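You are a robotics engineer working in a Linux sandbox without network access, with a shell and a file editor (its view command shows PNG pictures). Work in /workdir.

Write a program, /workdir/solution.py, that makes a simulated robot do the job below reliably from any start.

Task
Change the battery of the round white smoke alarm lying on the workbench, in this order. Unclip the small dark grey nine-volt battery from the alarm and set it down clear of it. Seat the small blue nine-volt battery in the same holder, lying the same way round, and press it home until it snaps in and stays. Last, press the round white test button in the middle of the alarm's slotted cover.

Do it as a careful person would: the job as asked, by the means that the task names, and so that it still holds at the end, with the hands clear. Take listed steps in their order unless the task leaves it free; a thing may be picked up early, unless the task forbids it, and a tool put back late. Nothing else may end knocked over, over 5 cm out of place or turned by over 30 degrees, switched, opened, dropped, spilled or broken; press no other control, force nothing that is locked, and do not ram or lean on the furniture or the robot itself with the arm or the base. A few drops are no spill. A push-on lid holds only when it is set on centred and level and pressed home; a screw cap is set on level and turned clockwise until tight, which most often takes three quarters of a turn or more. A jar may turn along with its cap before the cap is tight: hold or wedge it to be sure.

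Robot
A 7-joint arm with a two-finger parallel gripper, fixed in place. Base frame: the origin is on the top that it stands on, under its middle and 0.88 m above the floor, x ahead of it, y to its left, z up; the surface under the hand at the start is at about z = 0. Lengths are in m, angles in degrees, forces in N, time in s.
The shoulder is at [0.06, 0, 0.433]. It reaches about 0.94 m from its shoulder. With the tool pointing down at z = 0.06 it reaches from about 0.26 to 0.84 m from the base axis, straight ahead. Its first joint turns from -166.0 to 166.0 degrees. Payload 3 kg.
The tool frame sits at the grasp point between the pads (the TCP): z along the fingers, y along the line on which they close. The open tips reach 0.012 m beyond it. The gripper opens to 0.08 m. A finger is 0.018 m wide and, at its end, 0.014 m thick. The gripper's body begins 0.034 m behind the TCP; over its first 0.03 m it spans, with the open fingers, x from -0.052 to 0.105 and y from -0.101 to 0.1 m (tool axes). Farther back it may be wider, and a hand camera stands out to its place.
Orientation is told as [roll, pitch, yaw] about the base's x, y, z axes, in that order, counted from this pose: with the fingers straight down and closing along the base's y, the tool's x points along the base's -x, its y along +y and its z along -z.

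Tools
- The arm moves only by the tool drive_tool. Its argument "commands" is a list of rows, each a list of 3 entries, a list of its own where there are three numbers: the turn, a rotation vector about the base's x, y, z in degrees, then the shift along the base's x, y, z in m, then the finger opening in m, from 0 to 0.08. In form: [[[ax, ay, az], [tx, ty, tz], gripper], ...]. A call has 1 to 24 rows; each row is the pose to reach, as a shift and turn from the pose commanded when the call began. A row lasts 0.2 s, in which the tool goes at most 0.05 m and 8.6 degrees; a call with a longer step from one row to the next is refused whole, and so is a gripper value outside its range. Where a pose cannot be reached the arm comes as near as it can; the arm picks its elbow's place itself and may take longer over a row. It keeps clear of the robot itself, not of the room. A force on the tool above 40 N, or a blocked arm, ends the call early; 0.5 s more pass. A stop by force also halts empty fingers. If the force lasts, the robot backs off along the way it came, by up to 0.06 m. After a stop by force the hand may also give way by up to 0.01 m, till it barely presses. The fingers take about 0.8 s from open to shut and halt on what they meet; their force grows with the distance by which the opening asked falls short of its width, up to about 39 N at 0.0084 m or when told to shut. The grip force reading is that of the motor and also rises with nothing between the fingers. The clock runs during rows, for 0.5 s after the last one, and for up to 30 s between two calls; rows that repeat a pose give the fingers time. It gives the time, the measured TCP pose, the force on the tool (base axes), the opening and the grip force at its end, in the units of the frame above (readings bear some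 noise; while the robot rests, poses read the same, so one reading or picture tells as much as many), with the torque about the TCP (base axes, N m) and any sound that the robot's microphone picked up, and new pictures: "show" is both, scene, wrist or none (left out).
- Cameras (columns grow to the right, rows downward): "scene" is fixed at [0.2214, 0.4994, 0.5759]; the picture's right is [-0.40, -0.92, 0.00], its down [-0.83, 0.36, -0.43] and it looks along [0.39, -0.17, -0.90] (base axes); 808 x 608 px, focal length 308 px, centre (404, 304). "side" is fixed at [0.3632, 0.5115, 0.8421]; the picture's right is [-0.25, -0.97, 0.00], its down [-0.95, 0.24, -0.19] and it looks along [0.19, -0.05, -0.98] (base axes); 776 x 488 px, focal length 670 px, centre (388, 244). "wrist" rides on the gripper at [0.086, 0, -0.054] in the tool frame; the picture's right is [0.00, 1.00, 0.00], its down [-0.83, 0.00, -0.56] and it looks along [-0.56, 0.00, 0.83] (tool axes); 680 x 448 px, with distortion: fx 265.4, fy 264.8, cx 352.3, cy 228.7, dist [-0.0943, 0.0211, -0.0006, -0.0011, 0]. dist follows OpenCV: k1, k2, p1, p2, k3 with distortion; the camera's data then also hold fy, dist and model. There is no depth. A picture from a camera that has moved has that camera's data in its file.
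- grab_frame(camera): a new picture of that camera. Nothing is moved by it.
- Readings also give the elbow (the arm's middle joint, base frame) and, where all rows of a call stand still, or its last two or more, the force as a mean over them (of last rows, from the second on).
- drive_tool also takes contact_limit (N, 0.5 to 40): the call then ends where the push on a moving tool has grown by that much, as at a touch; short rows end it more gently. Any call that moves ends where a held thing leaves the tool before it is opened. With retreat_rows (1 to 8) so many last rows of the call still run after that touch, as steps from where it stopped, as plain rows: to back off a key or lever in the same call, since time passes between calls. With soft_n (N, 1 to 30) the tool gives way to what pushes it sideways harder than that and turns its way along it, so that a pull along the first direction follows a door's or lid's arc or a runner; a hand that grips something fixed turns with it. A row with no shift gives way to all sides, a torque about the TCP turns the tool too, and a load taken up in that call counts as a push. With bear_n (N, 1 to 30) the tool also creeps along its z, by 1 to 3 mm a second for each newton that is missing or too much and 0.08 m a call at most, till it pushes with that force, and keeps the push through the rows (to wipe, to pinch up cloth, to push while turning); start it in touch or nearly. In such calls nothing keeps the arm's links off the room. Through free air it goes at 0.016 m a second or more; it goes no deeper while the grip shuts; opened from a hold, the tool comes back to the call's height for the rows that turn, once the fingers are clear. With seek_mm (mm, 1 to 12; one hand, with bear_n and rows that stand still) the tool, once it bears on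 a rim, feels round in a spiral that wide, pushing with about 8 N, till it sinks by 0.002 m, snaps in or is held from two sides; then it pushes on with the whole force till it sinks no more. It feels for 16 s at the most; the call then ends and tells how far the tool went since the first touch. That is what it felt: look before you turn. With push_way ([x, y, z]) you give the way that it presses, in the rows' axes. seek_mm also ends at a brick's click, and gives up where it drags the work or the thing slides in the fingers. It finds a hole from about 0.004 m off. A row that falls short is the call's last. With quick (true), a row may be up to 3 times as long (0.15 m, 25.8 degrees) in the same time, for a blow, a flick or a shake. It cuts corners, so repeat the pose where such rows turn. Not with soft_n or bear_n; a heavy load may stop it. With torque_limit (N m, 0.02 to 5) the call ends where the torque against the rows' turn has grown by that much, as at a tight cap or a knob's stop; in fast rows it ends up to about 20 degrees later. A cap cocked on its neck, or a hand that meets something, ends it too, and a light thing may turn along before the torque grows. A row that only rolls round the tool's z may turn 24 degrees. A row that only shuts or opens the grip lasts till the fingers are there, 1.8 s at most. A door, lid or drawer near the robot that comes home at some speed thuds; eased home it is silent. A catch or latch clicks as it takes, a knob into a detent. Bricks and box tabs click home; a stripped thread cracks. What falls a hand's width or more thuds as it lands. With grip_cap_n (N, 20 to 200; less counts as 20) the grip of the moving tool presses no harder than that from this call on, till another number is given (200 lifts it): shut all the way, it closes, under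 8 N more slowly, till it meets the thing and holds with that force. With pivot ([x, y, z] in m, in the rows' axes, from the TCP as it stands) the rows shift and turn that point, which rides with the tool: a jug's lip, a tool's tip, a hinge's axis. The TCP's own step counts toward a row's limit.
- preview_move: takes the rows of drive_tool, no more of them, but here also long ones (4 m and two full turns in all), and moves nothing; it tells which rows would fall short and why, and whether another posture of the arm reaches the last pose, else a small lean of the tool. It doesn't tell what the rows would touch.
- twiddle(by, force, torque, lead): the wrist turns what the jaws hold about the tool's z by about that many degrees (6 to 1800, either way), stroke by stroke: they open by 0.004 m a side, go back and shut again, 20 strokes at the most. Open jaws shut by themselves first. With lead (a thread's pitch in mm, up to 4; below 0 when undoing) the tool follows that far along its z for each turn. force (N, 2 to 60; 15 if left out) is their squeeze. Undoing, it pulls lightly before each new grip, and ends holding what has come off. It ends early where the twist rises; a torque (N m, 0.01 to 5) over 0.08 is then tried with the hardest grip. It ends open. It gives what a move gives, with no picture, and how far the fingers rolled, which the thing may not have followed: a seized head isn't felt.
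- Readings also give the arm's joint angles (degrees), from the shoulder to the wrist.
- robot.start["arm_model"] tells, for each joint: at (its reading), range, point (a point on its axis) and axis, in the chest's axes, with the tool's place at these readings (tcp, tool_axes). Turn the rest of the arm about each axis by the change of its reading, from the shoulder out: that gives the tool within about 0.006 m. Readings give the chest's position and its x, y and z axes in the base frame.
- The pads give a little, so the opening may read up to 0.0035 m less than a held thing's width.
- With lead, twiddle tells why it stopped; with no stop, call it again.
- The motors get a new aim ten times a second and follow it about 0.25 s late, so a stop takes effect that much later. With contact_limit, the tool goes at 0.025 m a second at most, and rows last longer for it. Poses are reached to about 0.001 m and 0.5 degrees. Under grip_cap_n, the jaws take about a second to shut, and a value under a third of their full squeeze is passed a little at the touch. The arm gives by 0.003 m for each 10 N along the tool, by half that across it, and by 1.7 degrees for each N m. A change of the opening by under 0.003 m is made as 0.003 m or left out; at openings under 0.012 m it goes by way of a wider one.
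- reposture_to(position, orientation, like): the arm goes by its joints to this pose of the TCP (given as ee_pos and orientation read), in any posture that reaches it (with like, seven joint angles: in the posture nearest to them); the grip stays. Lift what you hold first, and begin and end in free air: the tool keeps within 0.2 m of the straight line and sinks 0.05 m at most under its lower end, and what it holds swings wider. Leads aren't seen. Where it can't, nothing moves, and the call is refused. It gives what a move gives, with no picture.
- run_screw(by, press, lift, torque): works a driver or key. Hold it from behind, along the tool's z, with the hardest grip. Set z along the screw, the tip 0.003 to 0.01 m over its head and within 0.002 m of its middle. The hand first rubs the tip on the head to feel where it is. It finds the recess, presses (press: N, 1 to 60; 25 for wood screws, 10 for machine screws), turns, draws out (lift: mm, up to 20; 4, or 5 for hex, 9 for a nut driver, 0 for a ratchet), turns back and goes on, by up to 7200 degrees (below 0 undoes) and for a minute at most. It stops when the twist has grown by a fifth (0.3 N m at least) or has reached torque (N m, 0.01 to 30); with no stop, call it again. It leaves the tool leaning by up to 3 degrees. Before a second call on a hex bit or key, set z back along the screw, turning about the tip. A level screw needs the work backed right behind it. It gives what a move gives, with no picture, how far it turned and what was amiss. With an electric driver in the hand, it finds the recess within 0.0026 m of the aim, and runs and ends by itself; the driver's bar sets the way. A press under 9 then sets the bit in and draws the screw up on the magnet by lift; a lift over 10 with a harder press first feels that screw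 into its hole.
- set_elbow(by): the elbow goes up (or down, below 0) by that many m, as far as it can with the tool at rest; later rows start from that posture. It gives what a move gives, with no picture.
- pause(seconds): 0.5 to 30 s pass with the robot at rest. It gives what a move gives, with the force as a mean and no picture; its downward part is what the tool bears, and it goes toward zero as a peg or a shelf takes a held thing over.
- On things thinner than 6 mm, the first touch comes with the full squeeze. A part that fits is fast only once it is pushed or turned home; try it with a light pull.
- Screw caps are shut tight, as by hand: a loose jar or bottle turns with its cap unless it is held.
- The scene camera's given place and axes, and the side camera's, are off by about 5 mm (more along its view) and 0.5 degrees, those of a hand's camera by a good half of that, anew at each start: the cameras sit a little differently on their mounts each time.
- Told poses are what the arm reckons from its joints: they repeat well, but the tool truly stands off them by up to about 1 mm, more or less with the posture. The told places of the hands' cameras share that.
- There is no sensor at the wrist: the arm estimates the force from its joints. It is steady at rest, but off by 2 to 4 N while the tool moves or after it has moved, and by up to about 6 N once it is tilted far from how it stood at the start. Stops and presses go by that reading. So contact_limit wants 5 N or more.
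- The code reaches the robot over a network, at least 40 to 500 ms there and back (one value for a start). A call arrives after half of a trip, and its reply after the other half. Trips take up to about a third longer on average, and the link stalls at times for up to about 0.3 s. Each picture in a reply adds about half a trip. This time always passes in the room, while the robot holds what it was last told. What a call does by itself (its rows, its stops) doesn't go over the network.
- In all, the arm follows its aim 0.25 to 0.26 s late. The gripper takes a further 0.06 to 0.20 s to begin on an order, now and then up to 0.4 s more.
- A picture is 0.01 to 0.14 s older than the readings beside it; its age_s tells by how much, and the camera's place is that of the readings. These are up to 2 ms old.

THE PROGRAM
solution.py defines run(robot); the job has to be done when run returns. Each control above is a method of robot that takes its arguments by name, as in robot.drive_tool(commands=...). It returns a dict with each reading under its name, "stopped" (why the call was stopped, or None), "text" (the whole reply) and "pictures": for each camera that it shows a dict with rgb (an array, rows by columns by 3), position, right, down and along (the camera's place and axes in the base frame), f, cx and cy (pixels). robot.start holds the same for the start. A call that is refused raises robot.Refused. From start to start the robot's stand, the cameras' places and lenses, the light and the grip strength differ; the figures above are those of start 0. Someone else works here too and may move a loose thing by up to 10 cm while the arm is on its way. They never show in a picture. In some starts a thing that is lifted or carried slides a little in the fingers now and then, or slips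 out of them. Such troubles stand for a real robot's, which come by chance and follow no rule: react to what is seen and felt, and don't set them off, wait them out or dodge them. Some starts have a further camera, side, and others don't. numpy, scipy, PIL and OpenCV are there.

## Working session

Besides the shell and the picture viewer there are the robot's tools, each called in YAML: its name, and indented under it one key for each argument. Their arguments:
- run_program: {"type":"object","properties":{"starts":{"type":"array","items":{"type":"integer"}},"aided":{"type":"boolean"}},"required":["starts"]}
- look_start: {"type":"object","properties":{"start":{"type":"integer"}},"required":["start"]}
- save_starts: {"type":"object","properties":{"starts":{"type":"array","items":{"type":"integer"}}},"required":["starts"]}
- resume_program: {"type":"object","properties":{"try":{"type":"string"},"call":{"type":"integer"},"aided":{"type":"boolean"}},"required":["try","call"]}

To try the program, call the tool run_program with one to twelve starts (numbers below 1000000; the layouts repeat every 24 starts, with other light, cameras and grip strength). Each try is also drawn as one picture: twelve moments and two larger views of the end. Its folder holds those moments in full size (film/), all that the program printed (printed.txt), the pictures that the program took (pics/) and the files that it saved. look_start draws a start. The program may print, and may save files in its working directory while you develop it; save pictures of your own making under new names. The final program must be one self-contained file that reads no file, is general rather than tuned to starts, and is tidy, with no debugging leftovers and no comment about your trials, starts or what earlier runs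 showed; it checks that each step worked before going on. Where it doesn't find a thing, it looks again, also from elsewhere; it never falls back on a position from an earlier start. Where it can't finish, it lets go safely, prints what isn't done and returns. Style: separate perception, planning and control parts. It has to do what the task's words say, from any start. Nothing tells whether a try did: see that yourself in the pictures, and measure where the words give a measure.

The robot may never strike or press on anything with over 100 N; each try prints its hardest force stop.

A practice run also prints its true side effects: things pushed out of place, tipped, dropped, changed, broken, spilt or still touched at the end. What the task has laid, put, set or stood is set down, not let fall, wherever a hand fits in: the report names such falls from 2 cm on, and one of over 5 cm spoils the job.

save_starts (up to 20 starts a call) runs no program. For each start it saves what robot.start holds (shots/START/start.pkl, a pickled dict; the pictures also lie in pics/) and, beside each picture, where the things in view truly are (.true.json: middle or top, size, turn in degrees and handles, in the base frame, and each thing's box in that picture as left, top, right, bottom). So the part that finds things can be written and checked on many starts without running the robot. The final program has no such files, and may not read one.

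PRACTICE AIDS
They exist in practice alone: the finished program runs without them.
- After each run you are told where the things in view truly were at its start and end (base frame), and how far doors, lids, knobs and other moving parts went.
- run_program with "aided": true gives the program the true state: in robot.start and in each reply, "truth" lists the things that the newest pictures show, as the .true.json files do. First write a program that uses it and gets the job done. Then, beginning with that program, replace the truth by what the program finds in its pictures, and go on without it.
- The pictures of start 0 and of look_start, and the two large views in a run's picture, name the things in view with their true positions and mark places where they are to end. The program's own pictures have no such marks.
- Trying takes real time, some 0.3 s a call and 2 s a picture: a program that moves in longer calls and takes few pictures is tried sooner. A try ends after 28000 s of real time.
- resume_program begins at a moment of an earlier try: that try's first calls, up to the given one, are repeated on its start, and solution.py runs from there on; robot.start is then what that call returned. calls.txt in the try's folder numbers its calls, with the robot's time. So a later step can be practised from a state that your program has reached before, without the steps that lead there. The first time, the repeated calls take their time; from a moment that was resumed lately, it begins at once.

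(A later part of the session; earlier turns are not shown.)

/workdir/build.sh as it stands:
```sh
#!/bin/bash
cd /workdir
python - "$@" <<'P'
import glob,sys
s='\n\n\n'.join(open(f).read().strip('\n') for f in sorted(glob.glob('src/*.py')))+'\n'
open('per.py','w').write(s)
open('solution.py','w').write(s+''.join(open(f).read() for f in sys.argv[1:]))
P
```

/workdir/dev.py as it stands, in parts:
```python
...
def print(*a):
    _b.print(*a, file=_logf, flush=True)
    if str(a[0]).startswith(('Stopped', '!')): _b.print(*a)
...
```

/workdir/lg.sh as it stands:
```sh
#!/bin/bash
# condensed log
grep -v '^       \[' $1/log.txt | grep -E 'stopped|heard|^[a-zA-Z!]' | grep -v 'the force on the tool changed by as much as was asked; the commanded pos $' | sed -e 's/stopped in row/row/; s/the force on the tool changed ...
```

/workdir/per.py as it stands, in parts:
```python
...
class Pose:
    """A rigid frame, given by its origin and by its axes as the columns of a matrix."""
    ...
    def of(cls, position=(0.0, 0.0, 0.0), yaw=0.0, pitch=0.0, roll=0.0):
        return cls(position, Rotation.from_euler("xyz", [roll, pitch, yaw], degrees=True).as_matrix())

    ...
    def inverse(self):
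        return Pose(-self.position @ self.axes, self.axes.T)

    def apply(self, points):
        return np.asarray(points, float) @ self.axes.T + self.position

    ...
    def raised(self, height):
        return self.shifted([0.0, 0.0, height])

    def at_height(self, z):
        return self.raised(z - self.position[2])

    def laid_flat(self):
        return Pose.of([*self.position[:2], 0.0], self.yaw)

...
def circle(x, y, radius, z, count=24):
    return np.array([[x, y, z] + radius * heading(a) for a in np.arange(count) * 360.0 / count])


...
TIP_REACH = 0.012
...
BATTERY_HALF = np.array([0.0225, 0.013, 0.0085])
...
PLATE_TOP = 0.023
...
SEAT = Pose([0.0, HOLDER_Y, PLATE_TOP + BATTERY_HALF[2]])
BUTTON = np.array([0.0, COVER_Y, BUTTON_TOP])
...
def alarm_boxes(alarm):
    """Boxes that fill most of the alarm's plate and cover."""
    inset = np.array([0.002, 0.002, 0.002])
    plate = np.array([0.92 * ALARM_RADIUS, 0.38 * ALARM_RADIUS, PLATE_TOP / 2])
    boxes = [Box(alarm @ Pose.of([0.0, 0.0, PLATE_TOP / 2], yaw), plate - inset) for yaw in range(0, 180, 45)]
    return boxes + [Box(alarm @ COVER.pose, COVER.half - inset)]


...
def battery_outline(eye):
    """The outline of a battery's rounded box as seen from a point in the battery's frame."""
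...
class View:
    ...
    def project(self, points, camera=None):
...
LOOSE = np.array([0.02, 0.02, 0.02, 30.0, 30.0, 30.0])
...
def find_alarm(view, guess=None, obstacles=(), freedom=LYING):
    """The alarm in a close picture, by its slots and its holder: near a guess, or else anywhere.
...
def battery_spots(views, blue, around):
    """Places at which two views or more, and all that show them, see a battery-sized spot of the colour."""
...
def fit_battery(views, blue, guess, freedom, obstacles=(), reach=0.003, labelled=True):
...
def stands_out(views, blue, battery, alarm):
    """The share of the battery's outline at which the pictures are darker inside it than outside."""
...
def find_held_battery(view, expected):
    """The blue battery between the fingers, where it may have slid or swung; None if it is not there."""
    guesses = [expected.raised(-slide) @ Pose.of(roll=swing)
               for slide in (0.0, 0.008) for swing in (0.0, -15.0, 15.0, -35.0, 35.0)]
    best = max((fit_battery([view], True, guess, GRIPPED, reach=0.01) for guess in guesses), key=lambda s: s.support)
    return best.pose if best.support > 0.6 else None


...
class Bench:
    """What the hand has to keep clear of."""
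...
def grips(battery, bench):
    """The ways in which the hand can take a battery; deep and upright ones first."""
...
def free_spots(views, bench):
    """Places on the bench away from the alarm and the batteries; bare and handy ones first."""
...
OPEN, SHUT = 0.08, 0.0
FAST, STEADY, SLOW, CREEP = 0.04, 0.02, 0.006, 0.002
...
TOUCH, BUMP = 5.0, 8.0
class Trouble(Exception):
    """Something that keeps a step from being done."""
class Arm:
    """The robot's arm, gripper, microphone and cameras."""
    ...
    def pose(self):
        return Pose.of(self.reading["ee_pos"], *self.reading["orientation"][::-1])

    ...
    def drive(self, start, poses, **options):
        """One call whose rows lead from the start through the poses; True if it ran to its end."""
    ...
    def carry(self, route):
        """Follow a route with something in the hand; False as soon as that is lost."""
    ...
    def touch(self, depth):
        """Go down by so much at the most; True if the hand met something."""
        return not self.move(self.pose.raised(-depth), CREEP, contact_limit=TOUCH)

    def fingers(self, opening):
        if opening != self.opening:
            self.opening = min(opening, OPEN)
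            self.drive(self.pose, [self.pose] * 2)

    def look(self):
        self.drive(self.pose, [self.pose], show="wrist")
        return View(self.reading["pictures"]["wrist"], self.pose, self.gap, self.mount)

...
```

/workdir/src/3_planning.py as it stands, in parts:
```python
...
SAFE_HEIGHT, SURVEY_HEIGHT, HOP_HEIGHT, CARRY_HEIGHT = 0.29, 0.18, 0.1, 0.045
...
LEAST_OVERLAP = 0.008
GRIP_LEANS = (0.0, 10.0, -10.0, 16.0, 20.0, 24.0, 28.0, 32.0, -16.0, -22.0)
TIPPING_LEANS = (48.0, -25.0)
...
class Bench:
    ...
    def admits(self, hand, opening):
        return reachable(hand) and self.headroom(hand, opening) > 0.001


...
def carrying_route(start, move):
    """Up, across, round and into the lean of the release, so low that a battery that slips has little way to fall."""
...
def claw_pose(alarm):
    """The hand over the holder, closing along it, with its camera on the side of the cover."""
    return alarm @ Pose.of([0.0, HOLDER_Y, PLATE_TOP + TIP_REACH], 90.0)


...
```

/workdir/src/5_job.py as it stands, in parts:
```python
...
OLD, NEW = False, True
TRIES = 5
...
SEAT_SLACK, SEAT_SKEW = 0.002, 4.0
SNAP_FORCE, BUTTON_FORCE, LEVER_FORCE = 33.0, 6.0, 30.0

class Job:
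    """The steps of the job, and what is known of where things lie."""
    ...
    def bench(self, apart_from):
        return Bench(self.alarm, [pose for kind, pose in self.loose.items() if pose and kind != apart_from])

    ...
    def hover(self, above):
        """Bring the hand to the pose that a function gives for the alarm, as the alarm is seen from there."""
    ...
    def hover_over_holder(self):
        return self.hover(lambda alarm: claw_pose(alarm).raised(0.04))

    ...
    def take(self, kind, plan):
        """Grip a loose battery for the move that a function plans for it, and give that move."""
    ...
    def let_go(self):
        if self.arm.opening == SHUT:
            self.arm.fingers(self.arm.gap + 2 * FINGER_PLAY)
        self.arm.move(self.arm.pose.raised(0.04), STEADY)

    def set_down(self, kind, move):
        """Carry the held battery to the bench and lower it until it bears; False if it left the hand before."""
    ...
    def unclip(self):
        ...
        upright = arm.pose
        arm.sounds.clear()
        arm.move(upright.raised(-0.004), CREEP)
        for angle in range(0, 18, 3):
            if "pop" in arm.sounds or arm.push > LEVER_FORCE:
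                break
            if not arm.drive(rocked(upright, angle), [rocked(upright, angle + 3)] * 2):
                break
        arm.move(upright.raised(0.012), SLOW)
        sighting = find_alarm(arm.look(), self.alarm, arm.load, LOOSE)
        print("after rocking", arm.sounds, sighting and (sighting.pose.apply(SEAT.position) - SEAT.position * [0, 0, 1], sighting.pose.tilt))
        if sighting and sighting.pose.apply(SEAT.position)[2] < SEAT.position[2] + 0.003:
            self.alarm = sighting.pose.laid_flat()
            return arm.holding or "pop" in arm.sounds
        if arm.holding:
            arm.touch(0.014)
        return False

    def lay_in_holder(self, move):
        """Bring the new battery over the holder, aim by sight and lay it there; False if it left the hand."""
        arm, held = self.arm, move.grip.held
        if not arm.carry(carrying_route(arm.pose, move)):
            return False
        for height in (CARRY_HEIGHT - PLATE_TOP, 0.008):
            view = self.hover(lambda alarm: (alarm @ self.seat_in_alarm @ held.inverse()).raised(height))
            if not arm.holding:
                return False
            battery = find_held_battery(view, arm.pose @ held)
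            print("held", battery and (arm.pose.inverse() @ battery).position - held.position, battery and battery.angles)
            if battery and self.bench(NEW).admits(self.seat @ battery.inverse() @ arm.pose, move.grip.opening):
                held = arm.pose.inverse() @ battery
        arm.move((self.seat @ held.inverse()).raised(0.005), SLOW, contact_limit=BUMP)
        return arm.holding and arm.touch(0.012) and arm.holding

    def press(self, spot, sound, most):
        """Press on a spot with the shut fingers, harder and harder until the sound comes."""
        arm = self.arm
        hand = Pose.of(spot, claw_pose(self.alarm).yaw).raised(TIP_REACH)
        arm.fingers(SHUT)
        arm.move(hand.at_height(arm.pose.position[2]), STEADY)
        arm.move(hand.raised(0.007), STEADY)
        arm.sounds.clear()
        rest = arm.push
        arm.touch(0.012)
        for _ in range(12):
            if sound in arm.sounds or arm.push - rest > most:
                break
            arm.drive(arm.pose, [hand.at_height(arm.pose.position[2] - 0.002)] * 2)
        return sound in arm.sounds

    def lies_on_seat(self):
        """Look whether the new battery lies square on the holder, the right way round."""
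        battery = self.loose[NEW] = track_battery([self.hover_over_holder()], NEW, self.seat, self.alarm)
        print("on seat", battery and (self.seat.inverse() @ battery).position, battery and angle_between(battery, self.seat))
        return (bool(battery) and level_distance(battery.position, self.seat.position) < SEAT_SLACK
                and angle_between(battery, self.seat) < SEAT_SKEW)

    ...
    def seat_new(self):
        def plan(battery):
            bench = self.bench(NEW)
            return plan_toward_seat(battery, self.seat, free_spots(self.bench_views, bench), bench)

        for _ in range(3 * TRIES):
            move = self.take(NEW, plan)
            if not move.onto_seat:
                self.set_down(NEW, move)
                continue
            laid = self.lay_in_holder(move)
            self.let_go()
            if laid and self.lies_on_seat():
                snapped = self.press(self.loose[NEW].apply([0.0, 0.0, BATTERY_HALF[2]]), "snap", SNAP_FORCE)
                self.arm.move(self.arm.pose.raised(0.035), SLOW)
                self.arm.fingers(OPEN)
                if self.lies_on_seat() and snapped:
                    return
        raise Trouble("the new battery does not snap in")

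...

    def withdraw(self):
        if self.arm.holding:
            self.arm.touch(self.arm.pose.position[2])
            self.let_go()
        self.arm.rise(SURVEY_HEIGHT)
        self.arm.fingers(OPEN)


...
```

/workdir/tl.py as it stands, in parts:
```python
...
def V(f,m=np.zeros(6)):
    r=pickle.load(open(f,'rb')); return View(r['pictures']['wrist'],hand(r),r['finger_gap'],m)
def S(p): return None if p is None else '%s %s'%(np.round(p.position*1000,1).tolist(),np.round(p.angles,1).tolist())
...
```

View /workdir/runs/015_start5/film.png

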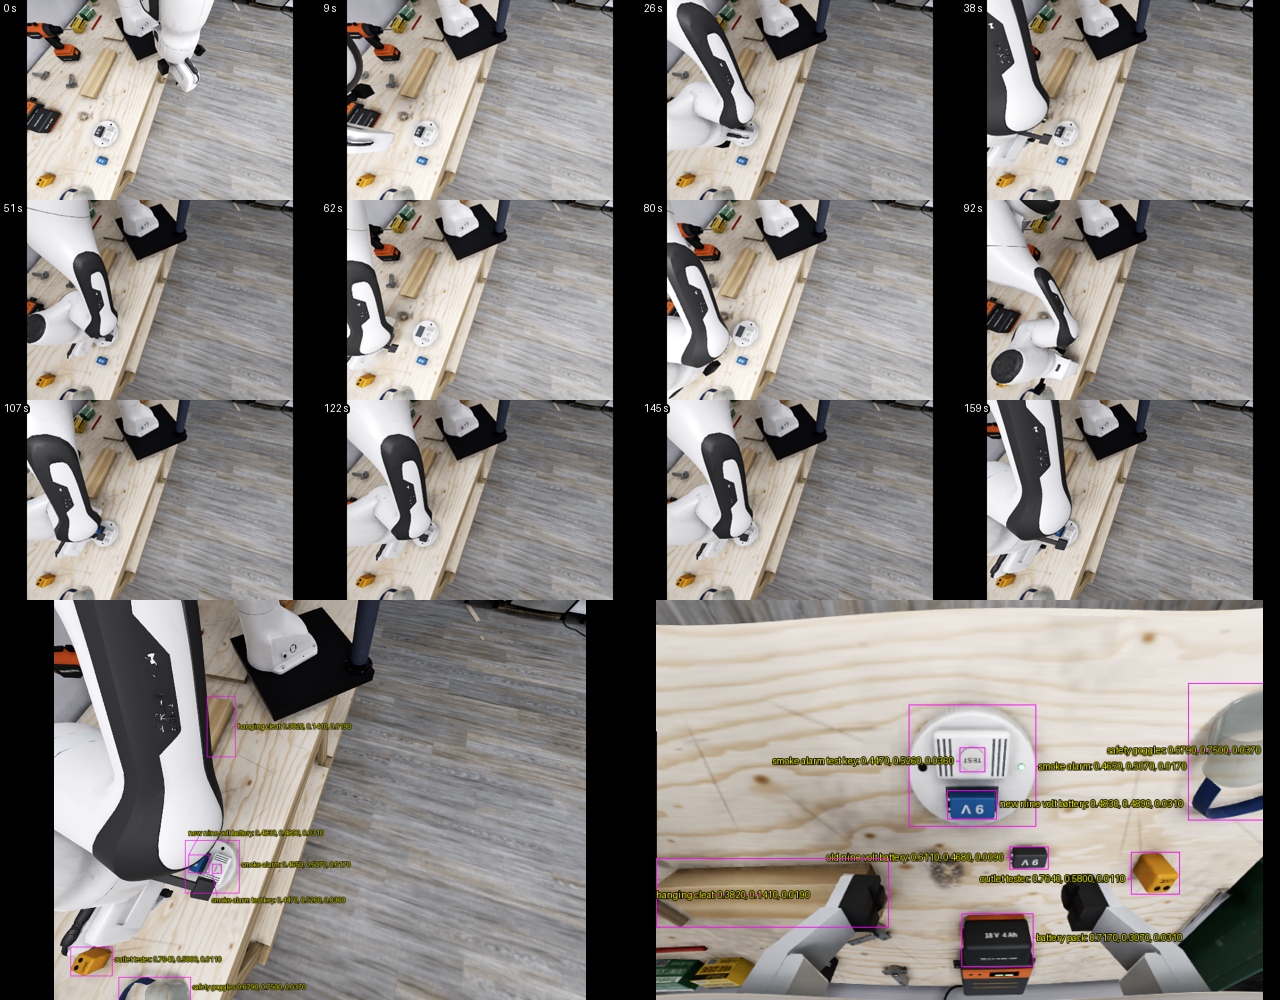

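```bash
cd /workdir && python - <<'P'
p='src/5_job.py'
s=open(p).read()
old=s[s.index("        arm.move(upright.raised(0.012), SLOW)\n"):s.index("    def lay_in_holder")]
new='''        return self.lifts_free(upright) and (arm.holding or "pop" in arm.sounds)

    def lifts_free(self, hand):
        """Lift the battery a little over the holder; False if the alarm comes along, which is then put back."""
        arm = self.arm
        arm.move(hand.raised(0.012), SLOW)
        sighting = find_alarm(arm.look(), self.alarm, arm.load, LOOSE)
        print("after lifting", arm.sounds, sighting and (sighting.pose.apply(SEAT.position) - SEAT.position * [0, 0, 1], sighting.pose.tilt))
        if sighting and sighting.pose.apply(SEAT.position)[2] < SEAT.position[2] + 0.003:
            self.alarm = sighting.pose.laid_flat()
            return True
        if arm.holding:
            arm.touch(0.014)
        return False

'''
s=s.replace(old,new)
old=s[s.index("    def press(self"):s.index("    def lies_on_seat")]
new='''    def press(self, spot, sound, most):
        """Press on a spot with the shut fingers, harder and harder; True if the sound came."""
        arm = self.arm
        hand = Pose.of(spot, claw_pose(self.alarm).yaw).raised(TIP_REACH)
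        arm.fingers(SHUT)
        for height in (arm.pose.position[2] - hand.position[2], 0.01, 0.003):
            if not arm.move(hand.raised(height), SLOW):
                raise Trouble("the hand met something on its way")
        arm.sounds.clear()
        rest = arm.push
        for _ in range(16):
            if arm.push - rest > (FIRM_PRESS if sound in arm.sounds else most):
                break
            if not arm.drive(arm.pose, [hand.at_height(arm.pose.position[2] - 0.002)] * 2):
                break
        arm.move(arm.pose.raised(0.035), SLOW)
        arm.fingers(OPEN)
        return sound in arm.sounds

'''
s=s.replace(old,new)
old=s[s.index("        for _ in range(3 * TRIES):\n            move = self.take(NEW"):s.index("    def withdraw")]
new='''        pressed = False
        for _ in range(3 * TRIES):
            move = self.take(NEW, plan)
            if pressed and not self.lifts_free(self.arm.pose):
                self.let_go()
                if self.lies_on_seat():
                    return
            elif not move.onto_seat:
                self.set_down(NEW, move)
            elif self.lay_in_holder(move) and self.lies_on_seat():
                snapped = self.press(self.loose[NEW].apply([0.0, 0.0, BATTERY_HALF[2]]), "snap", SNAP_FORCE)
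                pressed = self.lies_on_seat()
                if pressed and snapped:
                    return
                continue
            pressed = False
        raise Trouble("the new battery does not snap in")

    def test_alarm(self):
        for _ in range(TRIES):
            self.hover_over_holder()
            if self.press(self.alarm.apply(BUTTON), "click", BUTTON_FORCE):
                return
        raise Trouble("the test button does not click")

'''
s=s.replace(old,new)
s=s.replace("SNAP_FORCE, BUTTON_FORCE, LEVER_FORCE = 33.0, 6.0, 30.0","FIRM_PRESS, BUTTON_FORCE, SNAP_FORCE, LEVER_FORCE = 8.0, 16.0, 32.0, 30.0")
old=s[s.index("    def lay_in_holder"):s.index("    def press(self")]
new='''    def aim_at_seat(self, move):
        """Bring the new battery just over the seat, aiming by sight; False if it left the hand."""
        arm, held = self.arm, move.grip.held
        if not arm.carry(carrying_route(arm.pose, move)):
            return False
        for height in (CARRY_HEIGHT - PLATE_TOP, 0.008):
            view = self.hover(lambda alarm: (alarm @ self.seat_in_alarm @ held.inverse()).raised(height))
            if not arm.holding:
                return False
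            battery = find_held_battery(view, arm.pose @ held)
            print("held", battery and (arm.pose.inverse() @ battery).position - held.position, battery and battery.angles)
            if battery and self.bench(NEW).admits(self.seat @ battery.inverse() @ arm.pose, move.grip.opening):
                held = arm.pose.inverse() @ battery
        arm.move((self.seat @ held.inverse()).raised(0.005), SLOW, contact_limit=BUMP)
        return arm.holding

    def lay_in_holder(self, move):
        """Lower the new battery onto the holder until it bears, and let go; False if it left the hand before."""
        laid = self.aim_at_seat(move) and self.arm.touch(0.012) and self.arm.holding
        self.let_go()
        return laid

'''
s=s.replace(old,new)
open(p,'w').write(s)

p='src/3_planning.py'
s=open(p).read()
s=s.replace("28.0, 32.0, -16.0, -22.0)","28.0, 32.0, -16.0, -22.0, 40.0, 48.0)")
open(p,'w').write(s)
P
cat > exp_fault.py <<'E'

import random as _random
_carry = Arm.carry
def _faulty(self, route):
    job = _job[0]
    rnd = _random.Random(int(1e4 * sum(self.robot.start['ee_pos'])) + _SEED + 7 * len(_done))
    kind = 'old' if job.loose[OLD] is None else 'new'
    if kind in _done:
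        return _carry(self, route)
    _done.append(kind)
    if not _carry(self, route[:1]):
        return False
    a = job.alarm.inverse().apply(route[0].position)[:2]; b = job.alarm.inverse().apply(route[1].position)[:2]
    ts = [t for t in np.linspace(0, 1, 100) if 0.02 < np.linalg.norm(a + t * (b - a)) < 0.078]
    t = rnd.choice(ts)
    p = job.alarm.apply([*(a + t * (b - a)), route[0].position[2]])
    self.move(Pose(p, route[0].axes), STEADY)
    self.fingers(OPEN)
    print('!dropped', kind, a + t * (b - a))
    return False
Arm.carry = _faulty
_done, _job, _SEED = [], [], 0
_init = Job.__init__
def _i(self, robot):
    _init(self, robot); _job.append(self)
Job.__init__ = _i
E
./build.sh dev.py exp_fault.py
```

```text
(no output)
```

run_program:
  starts: [1,3,4,6,7,8]
  aided: true

```text
start 1: the program ran to its end; ended at 206 s after 126 calls; force stops 0; side effects: none; picture: runs/016_start1/film.png
truly, at the start (base frame, m): smoke alarm middle [0.502, 0.544, 0.017], turned -135.0 degrees; smoke alarm test key middle [0.484, 0.563, 0.036], slid to -0.0 (shut 0.0, open 0.002); hanging cleat middle [0.417, 0.177, 0.019], turned -132.0 degrees; old nine volt battery middle [0.521, 0.526, 0.031], turned -135.0 degrees; cup hinge middle [0.593, 0.148, 0.01], turned -105.0 degrees; cordless drill chuck middle [0.484, -0.015, 0.19], turned to 0.0 degrees (shut 0.0, open 360.0); new nine volt battery middle [0.559, 0.657, 0.009], turned 135.0 degrees; cordless drill trigger middle [0.524, -0.033, 0.145], slid to -0.0 (shut 0.0, open 0.008); battery pack middle [0.752, 0.342, 0.031], turned -135.0 degrees
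truly, at the end (base frame, m): smoke alarm middle [0.498, 0.542, 0.017], turned -136.0 degrees; smoke alarm test key middle [0.48, 0.561, 0.036], slid to -0.0 (shut 0.0, open 0.002); new nine volt battery middle [0.516, 0.524, 0.031], turned -136.0 degrees; old nine volt battery middle [0.39, 0.439, 0.009], turned -136.0 degrees; safety goggles middle [0.714, 0.785, 0.037], turned -115.0 degrees; outlet tester middle [0.799, 0.615, 0.011], turned -135.0 degrees; battery pack middle [0.752, 0.342, 0.031], turned -135.0 degrees; hanging cleat middle [0.417, 0.177, 0.019], turned -132.0 degrees
truly, parts that move: smoke alarm test key slides from 0 (shut) to 2 (open) mm: -0 at the start, -0 to 2 on the way, -0 at the end; cordless drill chuck turns from 0 (shut) to 360 (open) degrees: 0 at the start, 0 to 0 on the way, 0 at the end; cordless drill trigger slides from 0 (shut) to 8 (open) mm: -0 at the start, -0 to -0 on the way, -0 at the end
!dropped old [0.0109 0.0238]
!dropped new [-0.0381  0.0066]

start 3: the program ran to its end; ended at 203 s after 108 calls; force stops 0; side effects: new battery tipped; picture: runs/016_start3/film.png
truly, at the start (base frame, m): smoke alarm middle [0.537, 0.509, 0.017], turned -135.0 degrees; smoke alarm test key middle [0.519, 0.527, 0.036], slid to -0.0 (shut 0.0, open 0.002); hanging cleat middle [0.453, 0.141, 0.019], turned -132.0 degrees; cordless drill chuck middle [0.519, -0.05, 0.19], turned to 0.0 degrees (shut 0.0, open 360.0); cordless drill trigger middle [0.56, -0.069, 0.145], slid to -0.0 (shut 0.0, open 0.008); cordless drill direction switch middle [0.586, -0.074, 0.226], slid to -0.0 (shut 0.0, open 0.013); cup hinge middle [0.629, 0.113, 0.01], turned -105.0 degrees; old nine volt battery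 middle [0.556, 0.491, 0.031], turned -135.0 degrees; cordless drill middle [0.599, -0.087, 0.141], turned 155.0 degrees; battery pack middle [0.589, -0.082, 0.031], turned 155.0 degrees
truly, at the end (base frame, m): smoke alarm middle [0.536, 0.508, 0.017], turned -136.0 degrees; smoke alarm test key middle [0.518, 0.526, 0.036], slid to -0.0 (shut 0.0, open 0.002); new nine volt battery middle [0.618, 0.595, 0.009], turned 93.0 degrees; old nine volt battery middle [0.428, 0.404, 0.009], turned -139.0 degrees; safety goggles middle [0.75, 0.75, 0.037], turned -115.0 degrees; battery pack middle [0.788, 0.307, 0.031], turned -135.0 degrees
truly, parts that move: smoke alarm test key slides from 0 (shut) to 2 (open) mm: -0 at the start, -0 to -0 on the way, -0 at the end; cordless drill chuck turns from 0 (shut) to 360 (open) degrees: 0 at the start, 0 to 0 on the way, 0 at the end; cordless drill trigger slides from 0 (shut) to 8 (open) mm: -0 at the start, -0 to -0 on the way, -0 at the end; cordless drill direction switch slides from 0 (shut) to 13 (open) mm: -0 at the start, -0 to -0 on the way, -0 at the end
!dropped old [0.0409 0.0184]
!dropped new [-0.0681 -0.0117]
Stopped because a battery lies where the hand cannot take it. Not done: seating the new battery, pressing the test button.

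start 4: the program ran to its end; ended at 273 s after 156 calls; force stops 0; side effects: none; picture: runs/016_start4/film.png
truly, at the start (base frame, m): smoke alarm middle [0.502, 0.544, 0.017], turned -135.0 degrees; smoke alarm test key middle [0.484, 0.563, 0.036], slid to -0.0 (shut 0.0, open 0.002); hanging cleat middle [0.417, 0.177, 0.019], turned -132.0 degrees
truly, at the end (base frame, m): smoke alarm middle [0.496, 0.539, 0.017], turned -135.0 degrees; smoke alarm test key middle [0.478, 0.558, 0.036], slid to -0.0 (shut 0.0, open 0.002); new nine volt battery middle [0.515, 0.521, 0.031], turned -135.0 degrees; old nine volt battery middle [0.393, 0.433, 0.009], turned -121.0 degrees; safety goggles middle [0.714, 0.785, 0.037], turned -115.0 degrees; outlet tester middle [0.799, 0.615, 0.011], turned -135.0 degrees; battery pack middle [0.752, 0.342, 0.031], turned -135.0 degrees; hanging cleat middle [0.417, 0.177, 0.019], turned -132.0 degrees
truly, parts that move: smoke alarm test key slides from 0 (shut) to 2 (open) mm: -0 at the start, -0 to 2 on the way, -0 at the end
!dropped old [0.0391 0.0202]
!dropped new [-0.0346  0.0112]

start 6: the program ran to its end; ended at 256 s after 154 calls; force stops 0; side effects: none; picture: runs/016_start6/film.png
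truly, at the start (base frame, m): smoke alarm middle [0.537, 0.509, 0.017], turned -135.0 degrees; smoke alarm test key middle [0.519, 0.528, 0.036], slid to -0.0 (shut 0.0, open 0.002); old nine volt battery middle [0.556, 0.491, 0.031], turned -135.0 degrees; hanging cleat middle [0.453, 0.141, 0.019], turned -132.0 degrees
truly, at the end (base frame, m): smoke alarm middle [0.536, 0.508, 0.017], turned -135.0 degrees; smoke alarm test key middle [0.517, 0.526, 0.036], slid to -0.0 (shut 0.0, open 0.002); new nine volt battery middle [0.554, 0.49, 0.031], turned -135.0 degrees; old nine volt battery middle [0.432, 0.405, 0.009], turned -135.0 degrees; safety goggles middle [0.749, 0.75, 0.037], turned -115.0 degrees; outlet tester middle [0.834, 0.58, 0.011], turned -135.0 degrees; battery pack middle [0.788, 0.307, 0.031], turned -135.0 degrees; hanging cleat middle [0.453, 0.141, 0.019], turned -132.0 degrees
truly, parts that move: smoke alarm test key slides from 0 (shut) to 2 (open) mm: -0 at the start, -0 to 2 on the way, -0 at the end; cordless drill trigger slides from 0 (shut) to 8 (open) mm: -0 at the start, -0 to -0 on the way, -0 at the end
!dropped old [0.0265 0.0224]
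!dropped new [-0.0742 -0.0144]

start 7: the program ran to its end; ended at 209 s after 134 calls; force stops 0; side effects: none; picture: runs/016_start7/film.png
truly, at the start (base frame, m): smoke alarm middle [0.502, 0.544, 0.017], turned -135.0 degrees; smoke alarm test key middle [0.484, 0.563, 0.036], slid to -0.0 (shut 0.0, open 0.002)
truly, at the end (base frame, m): smoke alarm middle [0.498, 0.54, 0.017], turned -137.0 degrees; smoke alarm test key middle [0.48, 0.559, 0.036], slid to -0.0 (shut 0.0, open 0.002); new nine volt battery middle [0.516, 0.522, 0.031], turned -136.0 degrees; old nine volt battery middle [0.391, 0.441, 0.009], turned -131.0 degrees; safety goggles middle [0.714, 0.785, 0.037], turned -115.0 degrees; outlet tester middle [0.799, 0.615, 0.011], turned -135.0 degrees; battery pack middle [0.752, 0.342, 0.031], turned -135.0 degrees; hanging cleat middle [0.417, 0.177, 0.019], turned -132.0 degrees
truly, parts that move: smoke alarm test key slides from 0 (shut) to 2 (open) mm: -0 at the start, -0 to 2 on the way, -0 at the end
!dropped old [0.0176 0.023 ]
!dropped new [-0.0283  0.0124]

start 8: the program ran to its end; ended at 213 s after 103 calls; force stops 0; side effects: none; picture: runs/016_start8/film.png
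truly, at the start (base frame, m): smoke alarm middle [0.467, 0.509, 0.017], turned -135.0 degrees; smoke alarm test key middle [0.448, 0.527, 0.036], slid to -0.0 (shut 0.0, open 0.002); hanging cleat middle [0.382, 0.141, 0.019], turned -132.0 degrees; cordless drill chuck middle [0.449, -0.05, 0.19], turned to 0.0 degrees (shut 0.0, open 360.0); cup hinge middle [0.558, 0.113, 0.01], turned -105.0 degrees; old nine volt battery middle [0.485, 0.491, 0.031], turned -135.0 degrees; cordless drill trigger middle [0.489, -0.069, 0.145], slid to -0.0 (shut 0.0, open 0.008); cordless drill middle [0.529, -0.087, 0.141], turned 155.0 degrees; battery pack middle [0.717, 0.307, 0.031], turned -135.0 degrees; battery pack middle [0.518, -0.082, 0.031], turned 155.0 degrees
truly, at the end (base frame, m): smoke alarm middle [0.467, 0.509, 0.017], turned -136.0 degrees; smoke alarm test key middle [0.448, 0.528, 0.036], slid to -0.0 (shut 0.0, open 0.002); new nine volt battery middle [0.524, 0.622, 0.009], turned 135.0 degrees; old nine volt battery middle [0.424, 0.445, 0.021], turned -132.0 degrees; safety goggles middle [0.679, 0.75, 0.037], turned -115.0 degrees; outlet tester middle [0.764, 0.58, 0.011], turned -135.0 degrees
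truly, parts that move: smoke alarm test key slides from 0 (shut) to 2 (open) mm: -0 at the start, -0 to -0 on the way, -0 at the end; cordless drill chuck turns from 0 (shut) to 360 (open) degrees: 0 at the start, 0 to 0 on the way, 0 at the end; cordless drill trigger slides from 0 (shut) to 8 (open) mm: -0 at the start, -0 to -0 on the way, -0 at the end
!dropped old [0.0529 0.0176]
Stopped because the old battery is not to be seen. Not done: taking the old battery out, seating the new battery, pressing the test button.
```

```bash
cd /workdir && ./lg.sh runs/016_start3 220; grep '^       \[' runs/016_start3/log.txt | tail -1; ls runs/016_start3/*.pkl | tail -5; echo; ./lg.sh runs/016_start8 220;  grep '^       \[' runs/016_start8/log.txt | tail -1; ls runs/016_start8/*.pkl | tr '\n' ' '; cat tl.py
```

```text
lead 0.6767351
calibrated [-0.03 -0.12  1.31 -0.2   0.04  0.02] 0.2443529401408291
merit 0.8725490196078431
#29 45.1 remove_old>unclip [0.5566, 0.4911, 0.0346] [0.1, -5.9, -44.9] F [-0.3, -1.3, 5.9] g 0.0442  {'heard': 'pop'}
after lifting ['pop'] (array([0.5551, 0.4883, 0.    ]), np.float64(0.49652120945764977))
!dropped old [0.0409 0.0184]
merit 0.45430023861396407
plan False [0.641  0.1405 0.0085] [180.      -0.     163.5727] (0, array([0.641 , 0.1405, 0.0145]), array([ 0.    , -0.    , 73.5727]), array([0.4291, 0.4027, 0.0145]), array([ 0.    , -0.    , 73.5727]), False)
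merit 0.2860438292964244
merit 0.577438164808407
plan False [0.5215 0.463  0.0315] [   0.        0.     -138.5782] (0, array([0.5215, 0.463 , 0.0375]), array([  0.    ,   0.    , -48.5782]), array([0.4292, 0.4025, 0.0145]), array([  0.    ,   0.    , -48.5782]), False)
#81 151.3 remove_old>set_down>touch>move [0.4295, 0.4031, 0.0158] [-0.2, -0.2, -48.8] F [-0.4, -0.1, 0.4] g 0.0442 row 11: touch
plan True [0.5956 0.6202 0.0085] [  0.       0.     134.7577] (0, array([0.5934, 0.6181, 0.0169]), array([   0.    ,   20.    , -135.2423]), array([0.5579, 0.4848, 0.0399]), array([ -0.    ,  20.    , -46.4555]), True)
!dropped new [-0.0681 -0.0117]
merit 0.8668460848391645
plan True [0.6197 0.5923 0.0085] [180.       0.      93.6155] None
Stopped because a battery lies where the hand cannot take it. Not done: seating the new battery, pressing the test button.
       [('smo', [0.536, 0.508, 0.017], -136.0, 0), ('new', [0.618, 0.595, 0.009], 93.0, 180), ('old', [0.428, 0.404, 0.009], -139.0, 0)]
runs/016_start3/r090.pkl
runs/016_start3/r101.pkl
runs/016_start3/r103.pkl
runs/016_start3/r105.pkl
runs/016_start3/r107.pkl

lead 0.44427592
calibrated [ 1.81  0.96 -4.07  0.03  0.08  0.01] 0.13434535538107867
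merit 0.9117647058823529
#28 46.1 remove_old>unclip [0.4862, 0.4914, 0.0342] [0.0, -2.7, -45.1] F [1.0, -1.3, 7.6] g 0.0442  {'heard': 'pop'}
#29 47.4 remove_old>unclip>lifts_free>move [0.4845, 0.4895, 0.0418] [0.4, -0.5, -45.2] F [0.2, -1.8, -2.0] g 0.0442  {'heard': 'snap'}
after lifting ['pop', 'snap'] None
#43 66.5 remove_old>unclip [0.4853, 0.4914, 0.0341] [0.0, -2.7, -45.6] F [-0.4, -1.7, 7.9] g 0.0442  {'heard': 'pop'}
after lifting ['pop'] (array([0.4864, 0.4911, 0.0003]), np.float64(0.1991539423159363))
!dropped old [0.0529 0.0176]
merit 0.2508241758241758
merit 0.30988081507112647
merit 0.3326954405385778
merit 0.2807705538355693
merit 0.16301422529796233
merit 0.1553626915246973
Stopped because the old battery is not to be seen. Not done: taking the old battery out, seating the new battery, pressing the test button.
       [('smo', [0.467, 0.509, 0.017], -136.0, 0), ('new', [0.524, 0.622, 0.009], 135.0, 0), ('old', [0.424, 0.445, 0.021], -132.0, 42)]
runs/016_start8/r001.pkl runs/016_start8/r002.pkl runs/016_start8/r003.pkl runs/016_start8/r006.pkl runs/016_start8/r008.pkl runs/016_start8/r010.pkl runs/016_start8/r013.pkl runs/016_start8/r016.pkl runs/016_start8/r020.pkl runs/016_start8/r030.pkl runs/016_start8/r035.pkl runs/016_start8/r045.pkl runs/016_start8/r051.pkl runs/016_start8/r053.pkl runs/016_start8/r055.pkl runs/016_start8/r057.pkl runs/016_start8/r060.pkl runs/016_start8/r062.pkl runs/016_start8/r064.pkl runs/016_start8/r066.pkl runs/016_start8/r069.pkl runs/016_start8/r071.pkl runs/016_start8/r073.pkl runs/016_start8/r075.pkl runs/016_start8/r078.pkl runs/016_start8/r080.pkl runs/016_start8/r082.pkl runs/016_start8/r084.pkl runs/016_start8/r087.pkl runs/016_start8/r089.pkl runs/016_start8/r091.pkl runs/016_start8/r093.pkl runs/016_start8/r096.pkl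 runs/016_start8/r098.pkl runs/016_start8/r100.pkl runs/016_start8/r102.pkl from per import *
import per,pickle,time
def hand(r): return Pose.of(r['ee_pos'],*r['orientation'][::-1])
def V(f,m=np.zeros(6)):
    r=pickle.load(open(f,'rb')); return View(r['pictures']['wrist'],hand(r),r['finger_gap'],m)
def S(p): return None if p is None else '%s %s'%(np.round(p.position*1000,1).tolist(),np.round(p.angles,1).tolist())
def draw(s,crop=None,k=3):
    im=cv2.resize(s.view.rgb.astype(np.uint8)[...,::-1],None,fx=k,fy=k,interpolation=cv2.INTER_CUBIC)
    q=s.view.project(s.pose.apply(s.match.points))
    for a,b in zip(q,s.match.pixels):
        cv2.circle(im,tuple(np.round((a+.5)*k-.5).astype(int)),1,(0,0,255),-1); cv2.circle(im,tuple(np.round((b+.5)*k-.5).astype(int)),1,(0,255,0),-1)
    c=np.round(q.mean(0)*k).astype(int) if len(q) else np.array([340*k,224*k]); h=crop or 300
    im=cv2.copyMakeBorder(im,h,h,h,h,0)
    return im[c[1]:c[1]+2*h,c[0]:c[0]+2*h]
```

View /workdir/runs/016_start8/film.png

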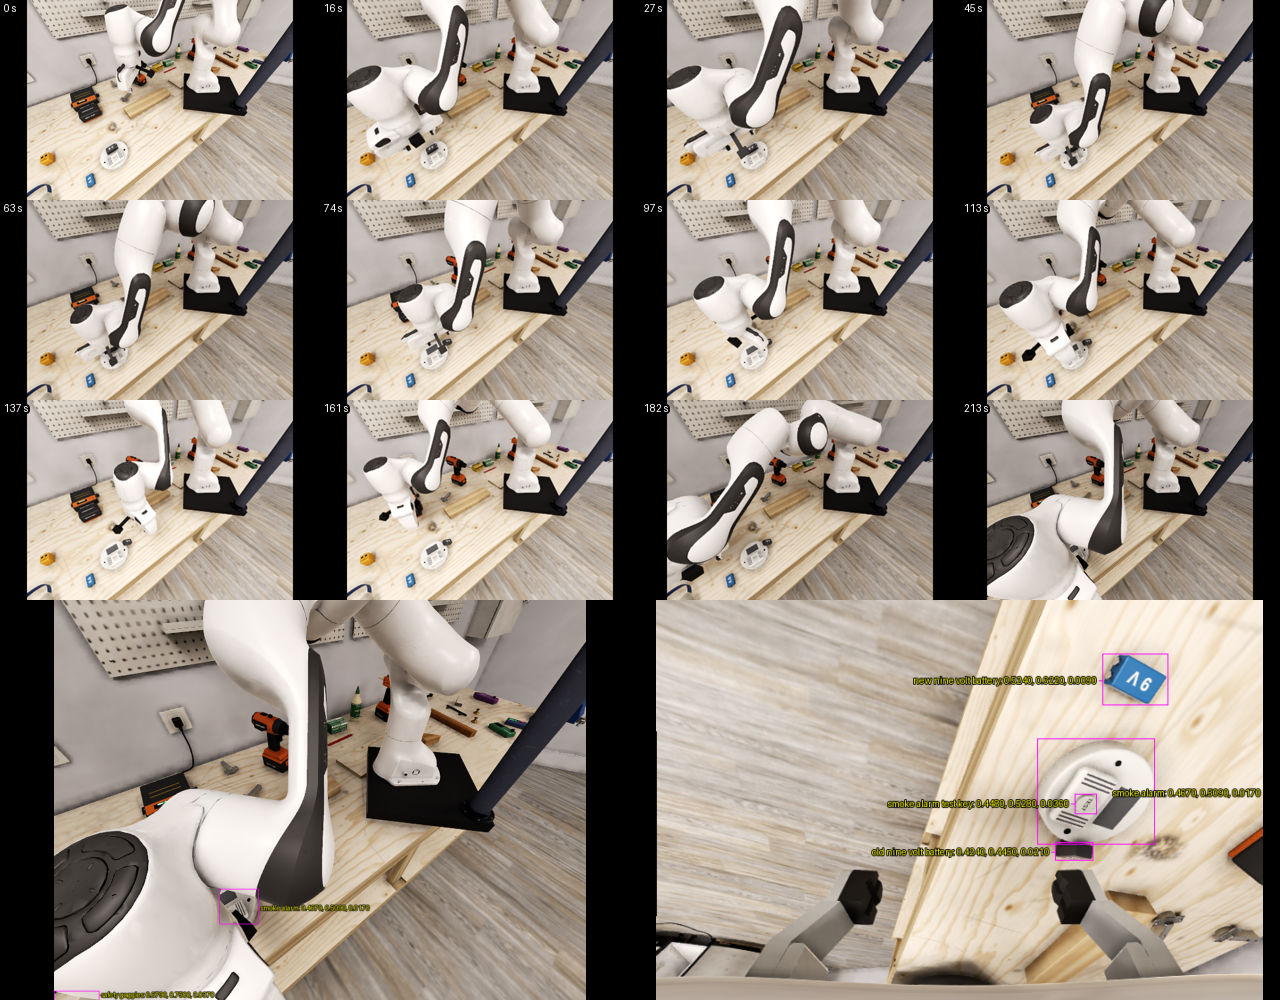

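```bash
cd /workdir && cat > t12.py <<'E'
from tl import *
d='runs/016_start8/'
m=np.array([1.81e-3,0.96e-3,-4.07e-3,0.03,0.08,0.01])
alarm=Pose.of([0.467,0.509,0],-136)
views=[V(d+'r%03d.pkl'%n,m) for n in (51,53,55,57)]
s=find_alarm(views[1],alarm); print(s and S(s.pose)); alarm=s.pose if s else alarm
print(np.round(battery_spots(views,False,np.array([0.44,0.46,0])),3))
true=Pose.of([0.424,0.445,0.021],-132,42)
f=fit_battery(views,False,true,LOOSE,alarm_boxes(alarm),0.007,labelled=False)
print(S(f.pose),f.support,stands_out(views,False,f.pose,alarm))
ims=[]
for v in views:
    im=cv2.resize(v.rgb.astype(np.uint8)[...,::-1],None,fx=3,fy=3,interpolation=cv2.INTER_CUBIC)
    q=v.project(f.pose.apply(battery_outline(f.pose.inverse().apply(v.eye)).points))
    for a in q: cv2.circle(im,tuple(np.round((a+.5)*3-.5).astype(int)),1,(0,0,255),-1)
    c=np.round(q.mean(0)*3).astype(int); h=160
    im=cv2.copyMakeBorder(im,h,h,h,h,0); ims.append(im[c[1]:c[1]+2*h,c[0]:c[0]+2*h])
cv2.imwrite('v/a.png',np.hstack(ims))

d='runs/016_start3/'
m=np.array([-0.03e-3,-0.12e-3,1.31e-3,-0.2,0.04,0.02])
alarm=Pose.of([0.536,0.508,0],-136)
import glob
views=[V(f,m) for f in sorted(glob.glob(d+'r0*.pkl'))[4:8]]
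bench=Bench(alarm,[Pose.of([0.428,0.404,0.0085],-139)])
b=Pose.of([0.6197,0.5923,0.0085],93.6,0,180)
spots=free_spots(views,bench); print([np.round(alarm.inverse().apply(s)[:2]*1000).tolist() for s in spots])
for g in grips(b,bench): print(g.axis,S(g.hand))
E
python t12.py; ls runs/016_start3/*.pkl | head -9
```

```text
[466.9, 509.6, 0.0] [0.0, -0.0, -135.8]
[[0.518 0.61  0.018]
 [0.671 0.295 0.018]
 [0.722 0.349 0.018]
 [0.434 0.445 0.018]
 [0.488 0.493 0.018]
 [0.689 0.664 0.018]
 [0.503 0.271 0.018]
 [0.578 0.16  0.018]]
[424.3, 445.3, 21.5] [0.8, 41.9, -132.0] 0.8406862745098039 0.9183006535947712
[[-26.0, 148.0], [-31.0, 177.0], [270.0, 0.0], [266.0, 47.0], [266.0, -47.0], [0.0, 210.0], [0.0, 240.0], [226.0, 82.0], [226.0, -82.0], [254.0, 92.0], [42.0, 236.0], [254.0, -92.0], [115.0, -96.0], [47.0, 266.0], [182.0, -105.0], [96.0, -115.0], [138.0, -116.0], [75.0, -130.0], [208.0, -120.0], [51.0, -141.0], [116.0, -138.0], [26.0, -148.0], [90.0, -156.0], [0.0, -150.0], [62.0, -169.0], [31.0, -177.0], [0.0, -180.0], [72.0, -197.0], [36.0, -207.0], [0.0, -210.0], [42.0, -236.0], [82.0, -226.0], [47.0, -266.0], [92.0, -254.0]]
runs/016_start3/r001.pkl
runs/016_start3/r002.pkl
runs/016_start3/r003.pkl
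runs/016_start3/r006.pkl
runs/016_start3/r008.pkl
runs/016_start3/r010.pkl
runs/016_start3/r013.pkl
runs/016_start3/r016.pkl
runs/016_start3/r020.pkl
```

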